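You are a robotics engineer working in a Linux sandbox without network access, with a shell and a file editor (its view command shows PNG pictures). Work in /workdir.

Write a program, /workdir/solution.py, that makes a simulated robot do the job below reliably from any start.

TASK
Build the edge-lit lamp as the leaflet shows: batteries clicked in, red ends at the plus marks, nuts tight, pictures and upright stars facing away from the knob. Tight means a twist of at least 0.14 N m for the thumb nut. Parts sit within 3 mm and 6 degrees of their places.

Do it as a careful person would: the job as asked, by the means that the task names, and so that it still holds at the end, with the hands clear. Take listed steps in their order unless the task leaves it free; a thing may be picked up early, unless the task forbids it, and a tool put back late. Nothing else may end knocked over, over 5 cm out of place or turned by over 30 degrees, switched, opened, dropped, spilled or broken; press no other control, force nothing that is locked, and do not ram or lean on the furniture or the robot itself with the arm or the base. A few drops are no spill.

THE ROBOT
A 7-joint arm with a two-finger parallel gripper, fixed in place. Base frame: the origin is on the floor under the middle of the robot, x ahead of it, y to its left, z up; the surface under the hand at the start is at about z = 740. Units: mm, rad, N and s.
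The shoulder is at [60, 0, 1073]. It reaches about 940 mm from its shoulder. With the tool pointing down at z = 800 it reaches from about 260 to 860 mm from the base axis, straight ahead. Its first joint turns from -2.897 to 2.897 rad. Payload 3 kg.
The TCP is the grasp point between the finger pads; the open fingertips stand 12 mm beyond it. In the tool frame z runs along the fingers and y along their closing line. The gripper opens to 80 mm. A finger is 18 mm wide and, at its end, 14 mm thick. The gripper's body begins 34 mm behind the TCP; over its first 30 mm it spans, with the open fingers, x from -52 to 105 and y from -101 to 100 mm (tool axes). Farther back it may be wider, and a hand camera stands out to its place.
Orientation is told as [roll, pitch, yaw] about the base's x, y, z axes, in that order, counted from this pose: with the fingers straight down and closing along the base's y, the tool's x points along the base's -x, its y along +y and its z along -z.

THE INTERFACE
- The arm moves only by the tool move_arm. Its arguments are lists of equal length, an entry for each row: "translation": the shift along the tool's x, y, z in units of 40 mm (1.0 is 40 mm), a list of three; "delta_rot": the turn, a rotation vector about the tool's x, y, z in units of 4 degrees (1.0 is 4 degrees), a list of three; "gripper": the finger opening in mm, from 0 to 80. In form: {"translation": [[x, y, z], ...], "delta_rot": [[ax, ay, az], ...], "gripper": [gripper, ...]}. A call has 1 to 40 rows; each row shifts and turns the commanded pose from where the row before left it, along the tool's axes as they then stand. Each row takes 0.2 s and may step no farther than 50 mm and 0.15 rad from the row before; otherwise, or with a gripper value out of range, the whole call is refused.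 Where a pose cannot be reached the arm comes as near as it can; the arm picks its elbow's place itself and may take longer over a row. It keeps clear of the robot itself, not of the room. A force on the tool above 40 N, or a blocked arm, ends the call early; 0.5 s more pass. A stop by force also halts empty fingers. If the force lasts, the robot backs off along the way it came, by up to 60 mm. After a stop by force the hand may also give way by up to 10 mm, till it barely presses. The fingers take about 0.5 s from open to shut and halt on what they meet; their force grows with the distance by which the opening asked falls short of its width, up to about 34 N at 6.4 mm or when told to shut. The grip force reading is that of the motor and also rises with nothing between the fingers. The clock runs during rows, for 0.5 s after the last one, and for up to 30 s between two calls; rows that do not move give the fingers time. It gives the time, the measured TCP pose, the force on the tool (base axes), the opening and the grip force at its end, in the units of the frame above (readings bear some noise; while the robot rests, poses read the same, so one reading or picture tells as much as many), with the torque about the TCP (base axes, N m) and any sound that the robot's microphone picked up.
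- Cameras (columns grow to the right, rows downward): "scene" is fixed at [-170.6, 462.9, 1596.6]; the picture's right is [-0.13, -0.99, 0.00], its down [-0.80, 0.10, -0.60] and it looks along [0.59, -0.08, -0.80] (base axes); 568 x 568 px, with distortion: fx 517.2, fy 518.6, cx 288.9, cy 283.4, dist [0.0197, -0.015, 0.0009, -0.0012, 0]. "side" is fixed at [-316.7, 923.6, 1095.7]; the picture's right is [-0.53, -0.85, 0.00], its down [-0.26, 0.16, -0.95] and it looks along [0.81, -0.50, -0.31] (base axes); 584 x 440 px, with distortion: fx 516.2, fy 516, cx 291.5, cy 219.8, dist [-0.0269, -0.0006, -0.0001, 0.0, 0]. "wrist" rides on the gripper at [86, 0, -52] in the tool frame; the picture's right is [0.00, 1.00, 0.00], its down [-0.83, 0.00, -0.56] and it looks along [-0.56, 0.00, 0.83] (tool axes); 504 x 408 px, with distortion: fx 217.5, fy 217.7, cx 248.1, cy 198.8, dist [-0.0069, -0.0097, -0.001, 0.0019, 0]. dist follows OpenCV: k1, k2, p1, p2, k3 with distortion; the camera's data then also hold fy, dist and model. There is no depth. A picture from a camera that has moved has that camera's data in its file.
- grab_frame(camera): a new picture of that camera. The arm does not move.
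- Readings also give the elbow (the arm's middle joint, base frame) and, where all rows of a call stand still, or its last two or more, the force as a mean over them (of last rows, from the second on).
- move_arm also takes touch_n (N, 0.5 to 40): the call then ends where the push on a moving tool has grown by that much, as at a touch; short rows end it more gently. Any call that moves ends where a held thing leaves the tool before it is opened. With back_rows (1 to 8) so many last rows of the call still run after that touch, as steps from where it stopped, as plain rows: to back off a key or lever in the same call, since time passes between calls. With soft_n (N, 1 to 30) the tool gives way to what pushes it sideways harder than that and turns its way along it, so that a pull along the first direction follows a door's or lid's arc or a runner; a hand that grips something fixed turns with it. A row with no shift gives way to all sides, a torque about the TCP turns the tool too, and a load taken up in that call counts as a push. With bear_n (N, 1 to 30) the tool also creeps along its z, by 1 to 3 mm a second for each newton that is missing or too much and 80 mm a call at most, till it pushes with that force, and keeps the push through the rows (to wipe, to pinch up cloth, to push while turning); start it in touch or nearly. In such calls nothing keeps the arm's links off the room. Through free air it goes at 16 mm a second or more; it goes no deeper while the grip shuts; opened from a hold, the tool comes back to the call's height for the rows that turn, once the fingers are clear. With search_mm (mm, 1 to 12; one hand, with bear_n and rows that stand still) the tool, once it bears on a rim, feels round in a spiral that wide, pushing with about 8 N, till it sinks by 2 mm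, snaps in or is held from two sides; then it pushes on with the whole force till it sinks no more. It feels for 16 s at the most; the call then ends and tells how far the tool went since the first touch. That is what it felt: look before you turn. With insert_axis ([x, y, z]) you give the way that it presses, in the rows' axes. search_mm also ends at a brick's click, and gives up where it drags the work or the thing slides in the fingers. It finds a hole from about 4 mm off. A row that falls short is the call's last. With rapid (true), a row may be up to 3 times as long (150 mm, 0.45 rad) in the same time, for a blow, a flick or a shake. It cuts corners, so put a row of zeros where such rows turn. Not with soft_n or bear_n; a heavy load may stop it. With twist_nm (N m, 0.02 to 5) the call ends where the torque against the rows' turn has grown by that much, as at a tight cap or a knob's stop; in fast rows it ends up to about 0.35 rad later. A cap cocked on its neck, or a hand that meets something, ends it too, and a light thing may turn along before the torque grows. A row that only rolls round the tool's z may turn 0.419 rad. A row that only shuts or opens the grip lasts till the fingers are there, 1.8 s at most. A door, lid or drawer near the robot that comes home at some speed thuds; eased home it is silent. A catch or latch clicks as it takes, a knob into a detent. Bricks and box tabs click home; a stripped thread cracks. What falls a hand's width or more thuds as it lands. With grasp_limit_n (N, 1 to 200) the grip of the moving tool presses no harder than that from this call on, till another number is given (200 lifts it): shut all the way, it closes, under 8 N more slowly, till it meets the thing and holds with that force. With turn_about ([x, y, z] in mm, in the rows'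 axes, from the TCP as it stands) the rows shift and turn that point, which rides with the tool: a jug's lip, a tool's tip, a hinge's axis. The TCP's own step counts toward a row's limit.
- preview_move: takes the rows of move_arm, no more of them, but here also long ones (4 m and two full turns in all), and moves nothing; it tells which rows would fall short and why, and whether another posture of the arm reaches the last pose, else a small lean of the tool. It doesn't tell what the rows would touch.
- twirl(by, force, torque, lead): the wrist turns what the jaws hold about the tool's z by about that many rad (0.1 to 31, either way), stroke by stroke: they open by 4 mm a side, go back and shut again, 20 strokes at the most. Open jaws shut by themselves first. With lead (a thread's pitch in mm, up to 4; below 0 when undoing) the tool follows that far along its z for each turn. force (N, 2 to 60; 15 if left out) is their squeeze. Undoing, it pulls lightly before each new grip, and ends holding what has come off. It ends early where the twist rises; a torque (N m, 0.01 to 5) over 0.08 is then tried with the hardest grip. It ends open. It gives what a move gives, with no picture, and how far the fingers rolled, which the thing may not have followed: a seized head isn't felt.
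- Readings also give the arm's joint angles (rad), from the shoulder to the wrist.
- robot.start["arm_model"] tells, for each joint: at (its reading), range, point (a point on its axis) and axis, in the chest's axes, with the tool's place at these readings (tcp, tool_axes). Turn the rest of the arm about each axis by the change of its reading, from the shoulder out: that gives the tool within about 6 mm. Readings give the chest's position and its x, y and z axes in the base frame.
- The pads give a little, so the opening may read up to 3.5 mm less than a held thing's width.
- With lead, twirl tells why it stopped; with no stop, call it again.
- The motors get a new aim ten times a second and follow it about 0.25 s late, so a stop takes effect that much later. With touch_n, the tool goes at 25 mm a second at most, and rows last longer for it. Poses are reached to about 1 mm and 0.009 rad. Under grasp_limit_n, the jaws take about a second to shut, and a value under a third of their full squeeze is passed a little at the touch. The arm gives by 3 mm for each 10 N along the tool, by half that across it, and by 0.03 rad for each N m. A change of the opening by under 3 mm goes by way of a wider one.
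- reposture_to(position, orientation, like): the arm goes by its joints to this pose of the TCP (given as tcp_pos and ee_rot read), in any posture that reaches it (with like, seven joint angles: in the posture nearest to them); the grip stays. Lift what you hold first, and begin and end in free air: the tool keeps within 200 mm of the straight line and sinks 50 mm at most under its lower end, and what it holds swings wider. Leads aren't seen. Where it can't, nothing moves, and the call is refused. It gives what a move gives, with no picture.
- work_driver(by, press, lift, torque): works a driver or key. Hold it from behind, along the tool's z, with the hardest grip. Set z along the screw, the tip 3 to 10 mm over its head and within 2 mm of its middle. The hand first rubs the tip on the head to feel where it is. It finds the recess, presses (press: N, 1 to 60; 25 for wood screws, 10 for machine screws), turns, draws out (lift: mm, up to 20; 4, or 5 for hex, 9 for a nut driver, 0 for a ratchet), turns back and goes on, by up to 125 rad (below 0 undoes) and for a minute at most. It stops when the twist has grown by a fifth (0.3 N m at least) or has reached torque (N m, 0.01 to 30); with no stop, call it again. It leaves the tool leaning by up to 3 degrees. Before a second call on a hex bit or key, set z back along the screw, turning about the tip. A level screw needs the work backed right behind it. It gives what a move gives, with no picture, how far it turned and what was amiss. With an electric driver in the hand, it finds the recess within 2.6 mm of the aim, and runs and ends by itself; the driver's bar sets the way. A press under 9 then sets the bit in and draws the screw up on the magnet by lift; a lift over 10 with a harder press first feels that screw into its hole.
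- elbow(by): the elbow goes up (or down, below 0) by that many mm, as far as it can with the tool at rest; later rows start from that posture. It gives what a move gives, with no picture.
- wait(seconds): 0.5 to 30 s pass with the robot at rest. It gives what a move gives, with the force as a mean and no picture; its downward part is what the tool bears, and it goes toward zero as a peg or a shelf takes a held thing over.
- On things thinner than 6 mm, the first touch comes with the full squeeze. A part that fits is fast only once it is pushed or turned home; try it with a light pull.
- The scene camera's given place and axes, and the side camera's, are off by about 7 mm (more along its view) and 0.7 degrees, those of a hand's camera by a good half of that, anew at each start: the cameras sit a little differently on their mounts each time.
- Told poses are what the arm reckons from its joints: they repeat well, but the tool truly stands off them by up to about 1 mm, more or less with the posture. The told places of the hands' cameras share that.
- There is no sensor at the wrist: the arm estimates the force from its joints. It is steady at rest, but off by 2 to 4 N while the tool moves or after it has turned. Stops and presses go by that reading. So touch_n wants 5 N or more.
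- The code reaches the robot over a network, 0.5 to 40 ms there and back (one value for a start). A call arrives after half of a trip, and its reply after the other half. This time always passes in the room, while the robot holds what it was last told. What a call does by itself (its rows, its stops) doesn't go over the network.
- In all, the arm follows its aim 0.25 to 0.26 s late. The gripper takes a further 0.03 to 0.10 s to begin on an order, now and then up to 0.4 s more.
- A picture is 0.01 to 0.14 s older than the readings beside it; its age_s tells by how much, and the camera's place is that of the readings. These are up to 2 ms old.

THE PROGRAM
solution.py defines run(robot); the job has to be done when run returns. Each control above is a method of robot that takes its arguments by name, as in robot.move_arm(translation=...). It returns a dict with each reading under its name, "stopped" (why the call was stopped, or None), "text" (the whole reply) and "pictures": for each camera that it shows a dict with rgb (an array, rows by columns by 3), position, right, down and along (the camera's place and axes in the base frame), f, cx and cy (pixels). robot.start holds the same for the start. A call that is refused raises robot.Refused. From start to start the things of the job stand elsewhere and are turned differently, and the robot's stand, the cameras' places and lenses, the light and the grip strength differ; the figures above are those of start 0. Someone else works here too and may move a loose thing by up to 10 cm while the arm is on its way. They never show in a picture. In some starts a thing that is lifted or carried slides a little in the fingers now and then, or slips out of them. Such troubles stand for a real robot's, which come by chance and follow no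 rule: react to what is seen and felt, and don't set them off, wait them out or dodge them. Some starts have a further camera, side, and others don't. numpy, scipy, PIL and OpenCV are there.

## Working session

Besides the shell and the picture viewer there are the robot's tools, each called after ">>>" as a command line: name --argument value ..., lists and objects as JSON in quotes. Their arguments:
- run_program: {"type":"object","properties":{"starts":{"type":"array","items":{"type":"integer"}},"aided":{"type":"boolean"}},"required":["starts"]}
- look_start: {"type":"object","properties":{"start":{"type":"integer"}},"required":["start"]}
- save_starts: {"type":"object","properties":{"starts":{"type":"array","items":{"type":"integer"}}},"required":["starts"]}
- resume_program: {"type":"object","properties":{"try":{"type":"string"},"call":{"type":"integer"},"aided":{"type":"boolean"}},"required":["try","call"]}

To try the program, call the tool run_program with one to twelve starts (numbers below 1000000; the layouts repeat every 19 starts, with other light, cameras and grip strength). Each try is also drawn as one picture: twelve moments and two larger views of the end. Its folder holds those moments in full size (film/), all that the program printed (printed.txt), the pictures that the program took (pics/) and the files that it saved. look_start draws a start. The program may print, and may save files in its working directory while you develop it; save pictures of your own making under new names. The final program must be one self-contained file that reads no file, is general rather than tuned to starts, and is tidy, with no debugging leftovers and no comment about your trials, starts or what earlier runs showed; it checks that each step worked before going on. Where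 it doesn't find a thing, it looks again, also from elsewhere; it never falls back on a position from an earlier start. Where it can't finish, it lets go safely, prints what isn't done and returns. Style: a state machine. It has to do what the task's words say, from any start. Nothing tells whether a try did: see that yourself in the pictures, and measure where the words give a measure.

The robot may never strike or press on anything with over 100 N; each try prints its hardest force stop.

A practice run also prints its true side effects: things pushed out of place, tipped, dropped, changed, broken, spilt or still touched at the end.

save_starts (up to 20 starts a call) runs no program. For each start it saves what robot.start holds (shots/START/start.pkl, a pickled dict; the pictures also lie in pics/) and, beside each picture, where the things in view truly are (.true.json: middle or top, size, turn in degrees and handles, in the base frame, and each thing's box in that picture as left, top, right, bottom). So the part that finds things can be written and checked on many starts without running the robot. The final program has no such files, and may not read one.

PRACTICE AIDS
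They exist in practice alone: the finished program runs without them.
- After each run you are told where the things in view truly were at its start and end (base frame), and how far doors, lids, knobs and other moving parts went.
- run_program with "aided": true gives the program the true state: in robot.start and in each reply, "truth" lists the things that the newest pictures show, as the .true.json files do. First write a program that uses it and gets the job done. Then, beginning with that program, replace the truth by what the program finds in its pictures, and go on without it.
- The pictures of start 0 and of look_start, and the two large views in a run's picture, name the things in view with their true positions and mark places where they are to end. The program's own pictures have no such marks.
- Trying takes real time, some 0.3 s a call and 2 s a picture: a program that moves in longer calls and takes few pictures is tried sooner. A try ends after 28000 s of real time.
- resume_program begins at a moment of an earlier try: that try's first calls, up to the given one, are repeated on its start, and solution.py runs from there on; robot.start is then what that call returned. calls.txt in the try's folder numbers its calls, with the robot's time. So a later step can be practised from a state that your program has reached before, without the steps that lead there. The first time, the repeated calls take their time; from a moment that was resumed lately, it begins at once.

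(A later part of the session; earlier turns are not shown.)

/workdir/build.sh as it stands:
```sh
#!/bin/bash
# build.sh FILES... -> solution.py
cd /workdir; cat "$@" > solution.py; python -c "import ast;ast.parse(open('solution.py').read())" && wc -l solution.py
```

```bash
cd /workdir && cat src/l_job.py; cat dev/hooks.py
```

```text
# ---------------------------------------------------------------------------- the job

# Rounds of pictures: the distance from the shoulder, and bearings from where the fixed camera looks.
SURVEY_ROUNDS = ((600, (-0.33, 0.1, 0.53)), (470, (-0.35, 0.0, 0.35, 0.7)), (730, (-0.25, 0.0, 0.3, 0.7)))
RACK_PULLS = (28, 45, 65, 90, 120, 150)
STEPS_BEFORE_PANELS = len(ROWS) + len(CLIPS)
# Limits for each of the leaflet's steps.
MOST_SETBACKS, MOST_CHOICES, MOST_STRAIGHTENINGS = 12, 30, 4
# Where to aim beside a seat, by the number of times that the part has not gone in.
DITHERS = ((0, 0), (0, 0), (2, 0), (-2, 0), (0, 1.5), (0, -1.5))


class State(Enum):
    SURVEY = auto()
    CHOOSE = auto()
    PLACE_BASE = auto()
    PULL_RACK = auto()
    PULL_DECK = auto()
    RIGHT_PART = auto()
    PICK = auto()
    PARK = auto()
    FIT = auto()
    TIGHTEN = auto()
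    VERIFY = auto()
    PRESS = auto()
    STRAIGHTEN = auto()
    REGRIP_NUT = auto()
    RECOVER = auto()
    SEARCH = auto()
    RETURN_RACK = auto()
    FINISH = auto()
    GIVE_UP = auto()


class Job:
    """The state machine. Each state is a method that does its work and names the next state."""

    def __init__(self, robot):
        self.hand, self.refused = Handler(robot), robot.Refused
        self.bench, self.floor = self.hand.bench, None
        self.plan, self.seat, self.sought, self.rack_home = None, None, None, None
        # Steps whose part is in the lamp but may not be home, was felt to be home, or is a nut not yet tight.
        self.doubtful, self.felt, self.slack = set(), set(), set()
        self.leaning, self.straightened = {}, Counter()
        self.reached, self.setbacks, self.choices, self.misses = 0, 0, 0, 0

    @property
    def step(self):
        """The first of the leaflet's steps that isn't done, or None."""
        undone = {*range(len(STEPS))} - {*self.bench.fitted} | self.doubtful | self.slack
        return min(undone, default=None)

    def run(self, state=State.SURVEY):
        while state:
            try:
                note('STATE', state.name); state is State.CHOOSE and dump(self)
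                state = getattr(self, state.name.lower())()
            except (Setback, self.refused) as trouble:
                print(f"{state.name}: {trouble}"); note('SETBACK', trouble)
                self.setbacks += 1
                if state is State.GIVE_UP:
                    return
                state = State.RECOVER if self.setbacks <= MOST_SETBACKS else State.GIVE_UP

    def survey(self):
        hand, bench, views = self.hand, self.bench, []
        scene = View(hand.arm.picture("scene"))
        middle = hand.chain.bearing(scene.ground(scene.centre, bench.table)[0])
        for distance, bearings in SURVEY_ROUNDS:
            first = not views
            views += hand.sweep(middle + np.array(bearings), distance)
            if self.floor is None and not self._find_stations(views):
                continue
            bench.find_parts(views, only_missing=not first)
            self.floor = Floor(bench, views)
            note('found', [(p.name, p.pose[:3, 3].round().tolist()) for p in bench.loose], bench.table, six(MOUNT, hand.mount))
            if not any(bench.missing(name) for name in bench.kinds):
                return State.CHOOSE
        if self.floor is None:
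            raise Setback("the base and the rack were not both found")
        if self.step not in (None, *bench.fitted) and not bench.named(STEPS[self.step][0]):
            self.setbacks += MOST_SETBACKS // 2
            raise Setback(f"no {STEPS[self.step][0]} was found")
        return State.CHOOSE

    def _find_stations(self, views):
        """Finds the base, the rack and the mat, and calibrates the camera on the base."""
        hand, bench = self.hand, self.bench
        bases = bench.search(bench.base, BASE_LOOK, bench.table + PLATE_HEIGHT, views)
        if not (bases and bench.find_rack(views)):
            return False
        bench.base.pose = bases[0].pose
        hand.calibrate()
        for view in views:
            view.pose = view.tool @ hand.mount
        bench.find_rack(views)
        self.rack_home = bench.rack.pose
        for mat in bench.search(bench.mat, MAT_LOOK, bench.table, views, least=0.66):
            bench.mat.pose = mat.pose
        return True

    def choose(self):
        bench, step = self.bench, self.step
        if self.leaning:
            return State.STRAIGHTEN
        if step is None:
            return State.RETURN_RACK
        if step > self.reached:
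            self.reached, self.setbacks, self.choices, self.misses = step, 0, 0, 0
        self.choices += 1
        if self.choices > MOST_CHOICES:
            return State.GIVE_UP
        self.sought, self.seat = bench.fitted.get(step), None
        if step in self.doubtful:
            return State.PRESS
        if step in self.slack:
            return State.REGRIP_NUT
        name = STEPS[step][0]
        if not bench.named(name):
            bench.upset.add(name)
            return State.SURVEY
        self.sought = max(bench.named(name), key=lambda part: part.better is not None)
        if self.sought.better:
            return State.RIGHT_PART
        if step <= STEPS_BEFORE_PANELS and self.floor.base_margin() < (-10 if bench.fitted else 0):
            return State.PLACE_BASE
        if self._plan_step():
            return State.PICK
        if self.choices == 1:
            return State.SEARCH
        return State.PULL_DECK if name == "deck" else State.PULL_RACK

    def _plan_step(self):
        """Plans to fit the next part, or else to bring it where it is easier to take; false if neither can be done."""
        bench, (name, seat) = self.bench, STEPS[self.step]
        parts = bench.named(name)
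        self.plan = best_plan(bench, parts, [bench.base.pose @ seat @ parts[0].release @ flip for flip in parts[0].flips])
        if self.plan:
            self.seat = inv(bench.base.pose) @ self.plan.goal
            return True
        return name not in (*RACK_SLOTS, "deck") and self._plan_parking(parts)

    def _plan_parking(self, parts, shunned=()):
        """Plans to put one of the parts where it is out of the way and easy to take; false if none can be taken."""
        plans = [best_plan(self.bench, [part], self.floor.parking(part, shunned), direct=False) for part in parts]
        self.plan, self.seat = min(filter(None, plans), key=lambda plan: plan.cost, default=None), None
        return self.plan is not None

    def place_base(self):
        bench, self.sought = self.bench, self.bench.base
        small = [part for part in bench.loose if part.look and part.name != "deck"]
        way, blocking = self.floor.base_way(small)
        while blocking:
            note(' base way', six(way[0], way[-1]), [p.name for p in blocking])
            if self._plan_parking(blocking, [bench.base.at(pose) for pose in way]):
                return State.PICK
            small = [part for part in small if part not in blocking]
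            way, blocking = self.floor.base_way(small)
        note(' base way', six(way[0], way[-1]), [])
        for leg in (way, way[:len(way) // 2 + 1]):
            plan = best_slide(bench, leg)
            if plan:
                self.hand.slide_base(plan, leg)
                self.hand.look_at_lamp()
                return State.CHOOSE if len(leg) == len(way) else State.PLACE_BASE
        raise Setback("no post of the base can be reached")

    def _helps(self, rack_pose):
        """Whether the next part could be taken with the rack at another pose."""
        now = self.bench.rack.pose
        self.bench.move_rack(rack_pose)
        possible = self._plan_step()
        self.bench.move_rack(now)
        return possible

    def pull_rack(self):
        bench, rack = self.bench, self.bench.filled_rack()
        pulled = -apply(inv(self.rack_home), rack.pose[:3, 3])[1]
        distance = next((distance for distance in RACK_PULLS if pulled + distance < RACK_PULLS[-1] + 10
                         and self._helps(rack.pose @ shift(y=6 - distance))), None)
        if distance is None or not bench.named("green pane"):
            raise Setback(f"the {STEPS[self.step][0]} can't be reached")
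        way = [rack.at(rack.pose @ shift(y=-y)) for y in np.linspace(10, distance + 5, 6)]
        blocking = [body for body in bench.bodies(bench.rack, *bench.racked())
                    if min(moved.distance(apply(body.pose, body.points)) for moved in way) < 2]
        note(' pull', distance, [p.name for p in blocking])
        if blocking:
            if all(body in bench.loose for body in blocking) and self._plan_parking(blocking, way):
                return State.PICK
            raise Setback(f"the {blocking[0].name} is in the rack's way")
        self.sought, self.seat = bench.rack, None
        bench.move_rack(self.hand.push(bench.rack, BEHIND_GREEN_PANE, -distance))
        self.hand.look_at_rack()
        return State.CHOOSE

    def pull_deck(self):
        deck = self.bench.named("deck")[0]
        if norm((deck.pose - self.bench.battens.pose)[:2, 3]) > 40:
            raise Setback("the deck can't be reached")
        deck.pose = self.hand.push(deck, BEYOND_DECK_SLOT, -35)
        self.bench.find_parts([self.hand.view_of(deck.pose[:3, 3], distance=320.0)])
        note(' deck at', [six(self.bench.battens.pose, d.pose) for d in self.bench.named("deck")])
        return State.CHOOSE

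    def right_part(self):
        """Plans to set a toppled part down in a better posture, or else to bring it where there is room for that."""
        bench, part = self.bench, self.sought
        choices = [([goal for spot in spots for goal in part.turned(spot)], True)
                   for spots in self.floor.clearings(part, part.better)]
        choices.append((self.floor.clearings(part, part)[0], False))
        plans = (best_plan(bench, [part], goals, direct, self.floor.clutter(part)) for goals, direct in choices)
        self.plan, self.seat = next(filter(None, plans), None), None
        note(' right', qi(part), [len(c[0]) for c in choices], bool(self.plan))
        if self.plan is None:
            raise Setback(f"the toppled {part.name} can't be reached")
        return State.PICK

    def pick(self):
        g = self.plan.grip; note('STEP', self.step, self.plan.part.name, 'PARK' * (self.seat is None), 'cost', round(self.plan.cost, 1), 'grip', g.hold[:3, 3].round(), g.hold[:3, 2], round(g.hold[0, 0], 1), 'skew', offset(g.hold, g.pick)[3:].round(1))
        self.sought = self.plan.part
        self.hand.take(self.plan)
        self.doubtful &= {*self.bench.fitted}
        return State.PARK if self.seat is None else State.FIT

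    def park(self):
        self.hand.put_down(self.plan.goal)
        self.sought = self.bench.loose[-1]
        if self.plan.part.better:
            self.bench.find_parts([self.hand.view_of(self.sought.pose[:3, 3])])
            note(' found', [(qi(p), p.pose[:3, 3].round().tolist(), round(yaw_of(p.pose), 1)) for p in self.bench.named(self.sought.name)])
        return State.CHOOSE

    def fit(self):
        hand, part = self.hand, self.plan.part
        seat = shift(*DITHERS[self.misses % len(DITHERS)]) @ self.seat
        hand.align(seat, suspect=self.misses > 0)
        self.misses += 1
        if part.name == "battery":
            short = 0.0 if hand.click_in(seat) else math.inf
        else:
            short = hand.lower(seat)
        if short > max(SEAT_TOLERANCE, 0.3 * part.depth):
            raise Setback(f"the {part.name} did not go in")
        if part.name == "nut":
            self._enter(part, doubtful=False)
            return State.TIGHTEN
        hand.let_go(over=part.rise)
        self._enter(part, doubtful=short > SEAT_TOLERANCE)
        return State.VERIFY

    def _seated(self, part):
        """The part of this step as it lies in its seat, turned the way it was to be let go."""
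        seat = STEPS[self.step][1]
        return part.at(self.bench.base.pose @ flat(*seat[:3, 3], yaw_of(self.seat)))

    def _enter(self, part, doubtful):
        """Notes that the part of this step is in the lamp."""
        step = self.step
        self.bench.fitted[step] = self._seated(part)
        self.felt.discard(step)
        if doubtful:
            self.doubtful.add(step)
        if part.name == "nut":
            self.slack.add(step)

    def tighten(self):
        step, rolled = self.step, self.hand.tighten()
        note(' rolled', round(rolled, 1))
        self.slack.remove(step)
        if rolled < 0.85 * THREAD_ANGLE:
            self.doubtful.add(step)
        self.hand.let_go()
        return State.VERIFY

    def verify(self):
        """Looks whether the newest part sits in its place, and whether the others that lie open still do."""
        bench, view = self.bench, self.hand.look_at_lamp()
        newest, deck = next(reversed(bench.fitted)), bench.lamp()
        self.leaning = {}
        for step, part in bench.fitted.items():
            covered = deck is not bench.base and part.pose[2, 3] < deck.pose[2, 3] and not part.name.endswith("pane")
            in_view = not covered and extent(part, view, bench.bodies(part)) >= LEAST_EXTENT
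            lean = self.hand.lean_of(part, view) if in_view else None
            if lean is None and (in_view or step == newest) and step not in self.felt:
                self.doubtful.add(step)
            if lean is not None and part.askew(lean) and self.straightened[step] < MOST_STRAIGHTENINGS:
                self.leaning[step] = lean
        return State.CHOOSE

    def straighten(self):
        step = min(self.leaning)
        self.sought, self.seat = self.bench.fitted[step], None
        self.straightened[step] += 1
        proud = self.hand.press(self.sought, self.leaning.pop(step), self.straightened[step] - 1)
        note(' STRAIGHT', self.sought.name, proud)
        return State.VERIFY

    def press(self):
        """Presses a doubtful part home and feels its height. What stays proud is taken up again."""
        bench, step = self.bench, self.step
        part = bench.fitted[step]
        proud = self.hand.press(part)
        note(' PROUD', part.name, proud)
        if proud is not None and proud < -3:
            bench.remove(part)
            self.doubtful.remove(step)
            self.slack.discard(step)
            raise Setback(f"the {part.name} is not in its place")
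        if proud is None or proud < SEAT_TOLERANCE:
            self.doubtful.remove(step)
            self.felt.add(step)
            return State.CHOOSE
        if part.name == "nut":
            self.slack.add(step)
            return State.REGRIP_NUT
        if part.name.endswith("bar") and self.straightened[step] < MOST_STRAIGHTENINGS:
            middle = bench.base.pose[:3, 3] + ROWS["pink"] * bench.base.pose[:3, 1]
            outward = sorted(part.leans[1:], key=lambda lean: -norm(apply(part.pose @ lean, 18 * UP) - middle))
            self.leaning[step] = outward[self.straightened[step] % 2]
            return State.STRAIGHTEN
        seat = STEPS[step][1]
        self.seat = seat @ part.release @ inv(bench.base.pose @ seat) @ part.pose
        self.plan = best_plan(bench, [part], [part.pose])
        if self.plan is None:
            raise Setback(f"the {part.name} does not sit in its place")
        self.plan.grip = self.plan.grip.higher(proud)
        return State.PICK

    def regrip_nut(self):
        bench, step = self.bench, self.step
        nut = bench.fitted[step]
        plan = best_plan(bench, [nut], [nut.pose])
        if plan is None:
            raise Setback("the nut can't be reached")
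        self.doubtful.add(step)
        self.hand.grasp(plan)
        return State.TIGHTEN

    def recover(self):
        hand = self.hand
        if not hand.held:
            hand.let_go()
            return State.SURVEY if self.floor is None else State.SEARCH
        hand.go(raised(hand.arm.aim, hand.held.depth + 10), speed=40)
        if self.seat is not None and self.setbacks % 3 == 0 and hand.held.name not in RACK_SLOTS:
            self.plan.goal, self.seat = self.plan.part.pose, None
        if self.seat is None:
            return State.PARK
        hand.look_at_lamp()
        return State.FIT

    def search(self):
        """Looks for the thing last gone for: where it lay and, if it was lost on the way, where it was to go."""
        hand, bench, thing = self.hand, self.bench, self.sought
        lost = thing is not None and thing.name in bench.kinds and bench.missing(thing.name)
        if thing in (None, bench.base, *bench.fitted.values()) or self.step in bench.fitted:
            hand.look_at_lamp()
        elif thing is bench.rack or thing.name in RACK_SLOTS:
            view = hand.look_at_rack()
            if lost and hand.lean_of(thing.at(bench.slot(thing.name)), view) is not None:
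                bench.loose.append(thing.at(bench.slot(thing.name)))
        elif self.setbacks % 4 == 3 and thing.better is None:
            bench.remove(thing)
            return State.SURVEY
        else:
            bench.upset |= {thing.name} if lost or self.setbacks > 1 else set()
            bench.find_parts([hand.view_of(thing.pose[:3, 3], (0.0, 0.0, 0.9, -0.9)[self.setbacks % 4])])
            note(' found', [(qi(p), p.pose[:3, 3].round().tolist(), round(yaw_of(p.pose), 1)) for p in bench.named(thing.name)])
        if lost and bench.missing(thing.name):
            view = hand.look_at_lamp()
            if self.seat is not None and hand.lean_of(self._seated(thing), view) is not None:
                self._enter(thing, doubtful=True)
            bench.find_parts([view], only_missing=True)
        return State.CHOOSE

    def return_rack(self):
        bench = self.bench
        distance = -apply(inv(self.rack_home), bench.rack.pose[:3, 3])[1]
        if distance < 35:
            return State.FINISH
        self.sought = bench.rack
        bench.move_rack(self.hand.push(bench.rack, BEFORE_RACK_STEP, distance))
        self.hand.look_at_rack()
        return State.RETURN_RACK

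    def finish(self):
        self.hand.stand_clear()
        print("The lamp is built.")

    def give_up(self):
        first = len(STEPS) if self.step is None else self.step
        print("Not done:", ", ".join(name for name, _ in STEPS[first:]) or "putting the rack back")
        if self.hand.held:
            self.hand.put_down(self.plan.part.pose)
        else:
            self.hand.let_go()
        self.hand.stand_clear()


def run(robot):
    Job(robot).run()


# ---- development hooks (not part of the final program)
import pickle, time, sys
RESUME_FOR = 330
np.set_printoptions(precision=2, suppress=True, linewidth=200)
class Logged:
    """counts calls, logs them"""
    def __init__(s, robot): s.r = robot; s.n = 0; s.start = robot.start; s.Refused = robot.Refused; s.log = open('log.txt', 'w'); s.t = 0; s.truth = None
    def __getattr__(s, k):
        f = getattr(s.r, k)
        def g(**kw):
            o = f(**kw); s.n += 1; s.t = o.get('t', s.t)
            if s.t > CAP[0]: raise SystemExit('dev time cap')
            if k == 'twirl' or 'heard' in o['text']: s.log.write('   RAW ' + repr({a: b for a, b in o.items() if a not in ('text', 'pictures', 'tcp_pos', 'ee_rot', 'joint angles', 'elbow', 'chest position', 'chest axes', 'truth')})[:700] + '\n')
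            if o.get('truth'): s.truth = o['truth']
            if k != 'grab_frame':
                extra = [l for l in o['text'].split('\n') if not l.startswith(('t:', 'tcp', 'ee_', 'contact', 'wrist_t', 'finger_g', 'grasp_f', 'joint a', 'elbow', 'chest', 'joints allow', 'mean force', 'stops so far'))]
                opts = {a: b for a, b in kw.items() if a not in ('translation', 'delta_rot', 'gripper', 'position', 'orientation', 'like')}
                s.log.write(f"  {s.n} t{s.t} {k[:4]} {len(kw.get('gripper', []))} {opts} {o['tcp_pos']} {o['ee_rot']} F{o['contact_force']} T{o['wrist_torque']} g{o['finger_gap']}/{o['grasp_force']} {' | '.join(extra)[:260]}\n"); s.log.flush()
            return o
        return g
LOG = None; CAP = [3600]
def note(*a):
    LOG.log.write(' '.join(str(x) for x in a) + '\n'); LOG.log.flush()
_pic = Worker.picture
def _picture(self):
    p = dict(self.arm.picture('wrist')); p['tcp'] = self.arm.pose[:3, 3].copy(); p['gap'] = self.arm.gap; p['mount'] = self.mount
    p['bodies'] = [(b.name, b.pose) for b in self.bench.bodies()]; p['quarters'] = [qi(b) for b in self.bench.bodies()]; p['held'] = self.held and (self.held.name, self.held.pose); p['table'] = self.bench.table
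    p['truth'] = LOG.truth
    pickle.dump(p, open(f'v{LOG.n:04d}.pkl', 'wb')); note(f'  {LOG.n} picture')
    return View(p, p['tcp'], p['gap'], self.mount)
Worker.picture = _picture
def qi(p): return [q.solids for q in p.postures].index(p.solids) if p.postures else 0
def six(a, b): return (offset(a, b) * [1, 1, 1, 1e3, 1e3, 1e3]).round(1)
def dump(job):
    w = job.hand; B = w.bench; F = job.floor
    pickle.dump(dict(mount=w.mount, table=B.table, aim=w.arm.aim, opening=w.arm.opening, fixed=[b.pose for b in (B.base, B.rack, B.mat, B.battens)], loose=[(p.name, p.pose) for p in B.loose], quarters=[qi(p) for p in B.loose], upset=B.upset, leaning=job.leaning,
        fitted={i: (p.name, p.pose) for i, p in B.fitted.items()}, floor=(F.corner, F.strange), home=job.rack_home, sets=(job.doubtful, job.felt, job.slack)), open(f's{LOG.n:04d}.pkl', 'wb')); note('  state', LOG.n)
def restore_bench(B, s):
    B.table = s['table']; B.base.pose, B.rack.pose, B.mat.pose, B.battens.pose = s['fixed']; B.loose = [(B.kinds[n].postures[q] if q else B.kinds[n]).at(p) for (n, p), q in zip(s['loose'], s.get('quarters', [0] * 99))]; B.upset = s.get('upset', set()); B.fitted = {i: B.kinds[n].at(p) for i, (n, p) in s['fitted'].items()}
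    F = Floor.__new__(Floor); F.bench = B; F.corner, F.strange = s['floor']; st = np.arange(0, 1400, CELL); F.spots = F.corner + st + 1j * st[:, None]; return F
def restore(job, f):
    s = pickle.load(open(f, 'rb')); w = job.hand; w.mount, w.arm.aim, w.arm.opening, job.rack_home = s['mount'], s['aim'], s['opening'], s['home']; job.floor = restore_bench(job.bench, s); job.doubtful, job.felt, job.slack = s.get('sets', (set(), set(), set())); job.leaning = s.get('leaning', {})
def run(robot):
    global LOG
    LOG = Logged(robot); job = Job(LOG)
    import glob
    if robot.start['t'] > 0:
        for f in sorted(glob.glob('/workdir/runs/*/s0*.pkl'), reverse=True):
            if norm(pickle.load(open(f, 'rb')).get('aim', np.eye(4))[:3, 3] - robot.start['tcp_pos']) < 2.2 and any(f' t{robot.start["t"] - d:.1f} ' in open(f[:-9] + 'log.txt').read() for d in (0, .1, .2, .3)):
                LOG.n = int(f[-8:-4]); CAP[0] = robot.start['t'] + RESUME_FOR; restore(job, f); note('restored', f); return job.run(State.CHOOSE)
        raise SystemExit('no state')
    job.run()
```

```bash
cd /workdir && ./build.sh src/[a-z]_*.py dev/hooks.py && cat dev/ghost.py | head -80 && time python dev/ghost.py 2>&1 | tail -40
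```

```text
2316 solution.py
# runs the real Job on a kinematic ghost arm, from saved surveys
exec(open('/workdir/dev/p1.py').read().split("def simulate")[0])
def dump(j): pass
OUT=[]
def note(*a):
    if a[0]=='STEP':
        if a[3] or a[5]>2.5 or a[2]=='pink pane': OUT.append(f"{'park-' if a[3] else ''}{a[2]}({a[5]}{' %s %.1f'%(a[7][[0,2]],a[8][0]) if 'pane' in a[2] and 'panel' not in a[2] else ''})")
        G.ctx=a[2]
    elif a[0]=='SETBACK': OUT.append('!'+str(a[1]).upper())
    elif a[0]==' base way' and not a[2]: OUT.append(f'base{a[1][[0,1,5]].round()}')
    elif a[0]==' pull': OUT.append(f'rack{a[1]}{a[2]}')
    elif a[0]==' deck at': OUT.append('pulldeck')
    elif a[0]=='STATE': G.state=a[1]
def print(*a,**k): OUT.append(' '.join(map(str,a))) if not ':' in str(a[0]) or 'Not' in a[0] else 0
class G: state=ctx=''; seen=set(); t=0
def flag(s):
    k=(s.split('=')[0],G.state,G.ctx)
    if k not in G.seen: G.seen.add(k); OUT.append(f'[{G.state[:4]} {G.ctx}: {s}]')
class Robot:
    class Refused(Exception): pass
    def __init__(s,i): s.start=load(f'/workdir/shots/{i}/start.pkl')
def ghost(i):
    OUT.clear(); G.seen=set(); t0=time.time(); job=Job(Robot(i)); h=job.hand; a=h.arm; B=job.bench
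    if i==7: job.floor=restore_bench(B,load(sorted(glob.glob(f'/workdir/runs/020_start45/s0*.pkl'))[0]))
    elif i<12: job.floor=restore_bench(B,load(sorted(glob.glob(f'/workdir/runs/012_start{i+19}/s0*.pkl'))[0]))
    else:
        B0,F=bench_of(i); B.__dict__.update({k:v for k,v in B0.__dict__.items() if k!='chain'}); F.bench=B; job.floor=F
    job.rack_home=B.rack.pose; im0=draw(B,job.floor); a.opening=0
    def check(p,target):
        s=CH.stretch(p)-FULL_STRETCH
        if s>3: flag(f'stretch={s:.0f}')
        cl=B.cloud(target,*[B.battens]*(G.ctx=='deck')); cl=cl[norm(cl-p[:3,3],axis=1)<300]
        f,m=B.room(p,a.gap,cl)
        if f<-1 and G.state not in('PULL_RACK','RETURN_RACK','PULL_DECK'): flag(f'finger={f:.1f}')
        if m<1 and G.state not in('PULL_RACK','RETURN_RACK','PLACE_BASE'): flag(f'palm={m:.1f}')
    def rows(poses,**o):
        if 'grasp_limit_n' in o: a.gap=(19 if G.state=='PLACE_BASE' else job.plan.grip.width-1) if a.opening==0 else a.opening
        elif not h.held and G.state not in('PLACE_BASE','TIGHTEN'): a.gap=a.opening
        for p in poses[::-3]: check(p,B.base if G.state=='PLACE_BASE' else job.plan and job.plan.part if G.state!='FIT' or h.held else None)
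        a.aim=a.pose=poses[-1]; a.stopped=None; a.heard='snap'; j=CH.solve(a.pose); a.joints=a.joints if j is None else j; return True
    def swing(goal,j):
        r=h._way_room(a.joints,j,B.cloud())
        if r<8: flag(f'way={r:.0f}')
        a.aim=a.pose=goal; a.joints=j; a.stopped=None; return True
    def feel(step,**o):
        if step[2]==-16 and G.state=='FIT': a.move(shift(z=-9)@a.aim); return False
        if G.state in('FIT','PARK') and G.ctx not in('pink pane','green pane'): step=step+(4 if G.ctx=='battery' and G.state=='FIT' else 2.5)*UP
        a.move(shift(*step)@a.aim); return True
    def twirl(**o):
        cl=B.cloud(B.fitted[job.step]); r=min(B.room(a.pose@turn(z=q),30,cl)[1] for q in turns(24))
        if r<5: flag(f'twirl={r:.0f}')
        a.stopped='torque asked'; return 37
    a._rows,a.swing,a.feel,a.twirl=rows,swing,feel,twirl
    h.picture=lambda:None; h.sight=lambda b,v:True; h.sight_held=lambda v,s:None; h.lean_of=lambda p,v:np.eye(4); globals()['extent']=lambda *a:99; B.find_parts=lambda *a,**k:None
    def survey(): OUT.append('SURVEY'); return State.GIVE_UP
    job.survey=survey
    def recover(): return None
    job.recover=recover
    job.run(State.CHOOSE)
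    sys.stdout.write(f'{i}: '+' '.join(OUT)+f' {time.time()-t0:.0f}s\n'); sys.stdout.flush()
    im=np.ascontiguousarray(np.hstack([im0,draw(B,job.floor)])); cv2.putText(im,str(i),(5,20),0,.7,(255,0,0),2); return im
if __name__=='__main__':
    from multiprocessing import Pool
    L=[int(a) for a in sys.argv[1:]] or range(19)
    out(Pool(2).map(ghost,L,1)[:6],2)
0: [FIT battery: finger=-1.6] park-battery(2.5) rack28[] pink pane(0.6 [ 21. 109.] -0.3) The lamp is built. 13s
1: park-battery(0.0) park-nut(0.2) park-battery(1.8) base[-20. -70. 300.] [FIT battery: finger=-1.6] star panel(3.9) pink pane(2.4 [-48.  60.] 0.8) The lamp is built. 20s
2: park-blue bar(0.0) base[-14. -52. 200.] [FIT battery: finger=-1.6] rack28[] battery(5.2) pink pane(0.6 [ 21. 109.] -0.3) The lamp is built. 16s
3: park-nut(0.1) base[ -106.    -3. -1300.] [FIT battery: finger=-1.6] pulldeck pulldeck pink pane(1.0 [ 21. 109.] 0.0) The lamp is built. 14s
4: [FIT battery: finger=-1.6] battery(3.7) pink pane(0.6 [ 21. 109.] -0.3) [FIT green pane: way=-2] The lamp is built. 14s
5: park-nut(0.0) park-pink bar(0.0) base[-28. -14.   0.] [FIT battery: finger=-1.6] park-battery(3.7) park-nut(1.9) [PARK nut: way=1] rack45[] pink pane(0.6 [ 21. 109.] -0.3) green pane(2.7 [-50.  74.] 0.8) The lamp is built. 18s
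6: base[ -17.  -39. -100.] [FIT battery: finger=-1.6] star panel(3.9) park-nut(0.8) pink pane(3.1 [-48.  60.] 0.8) [FIT pink pane: palm=-0.0] green pane(2.7 [-50.  74.] 0.8) The lamp is built. 15s
8: park-pink bar(0.3) base[-26. -30. 200.] [FIT battery: finger=-1.6] park-battery(6.8) [PICK battery: finger=-3.5] park-nut(1.5) pink pane(0.6 [ 21. 109.] -0.3) The lamp is built. 18s
7: park-nut(0.0) park-nut(0.0) park-nut(0.0) base[   56.    58. -1600.] park-pink bar(13.9) [FIT battery: finger=-1.6] park-battery(2.7) rack120[] battery(5.4) pink pane(0.6 [ 21. 109.] -0.3) green pane(4.3 [-55.  77.] 0.6) The lamp is built. 35s
9: base[-36.  -5.   0.] [FIT battery: finger=-1.6] park-nut(1.9) pink pane(3.0 [-48.  60.] 0.8) [FIT pink pane: palm=-0.0] The lamp is built. 14s
10: park-nut(0.0) park-battery(0.0) park-pink bar(0.1) base[   5. -103.  400.] [FIT battery: finger=-1.6] battery(3.0) star panel(3.9) park-nut(1.4) pink pane(2.7 [-48.  60.] 0.8) The lamp is built. 18s
11: base[-35.  -9. 200.] [FIT battery: finger=-1.6] park-battery(4.9) pink pane(0.6 [ 21. 109.] -0.3) The lamp is built. 21s
12: base[ -33.  -39. -800.] [FIT battery: finger=-1.6] park-nut(1.4) rack65[] pink pane(0.6 [ 21. 109.] -0.3) The lamp is built. 18s
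13: park-nut(0.1) park-nut(0.1) base[-27.  67. 200.] [FIT battery: finger=-1.6] battery(4.2) [FIT star panel: way=5] rack90[] pink pane(1.0 [ 21. 109.] 0.0) green pane(4.8 [-55.  77.] 0.6) [FIT green pane: way=-2] The lamp is built. 22s
14: park-nut(0.0) park-nut(0.0) park-nut(0.1) base[ -68.  -88. 1500.] [FIT battery: finger=-1.6] park-battery(5.0) pulldeck park-nut(1.5) rack65[] pink pane(1.0 [ 21. 109.] 0.0) green pane(4.3 [-55.  77.] 0.6) The lamp is built. 24s
15: park-nut(0.0) park-battery(0.0) park-nut(0.1) base[ -38. -101.    0.] [FIT battery: finger=-1.6] pulldeck rack45[] pink pane(0.6 [ 21. 109.] -0.3) The lamp is built. 21s
16: park-battery(1.0) base[-28. -28. 200.] [FIT battery: finger=-1.6] park-battery(2.1) pulldeck pink pane(1.8 [ 21. 109.] 0.0) The lamp is built. 18s
17: park-battery(0.0) park-nut(0.0) park-battery(1.0) base[  75.  -49. 1900.] [FIT battery: finger=-1.6] star panel(3.9) rack28[] pink pane(3.0 [-48.  60.] 0.8) [FIT pink pane: palm=-0.0] The lamp is built. 20s
18: park-pink bar(0.0) park-nut(0.0) park-nut(0.0) park-nut(0.0) park-battery(0.0) park-blue bar(1.2) park-blue bar(0.0) base[ -49. -135.  200.] [FIT battery: finger=-1.6] battery(4.6) pulldeck rack28[] pink pane(0.6 [ 21. 109.] -0.3) The lamp is built. 24s
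real	3m8.798s
user	5m49.167s
sys	0m8.743s
```

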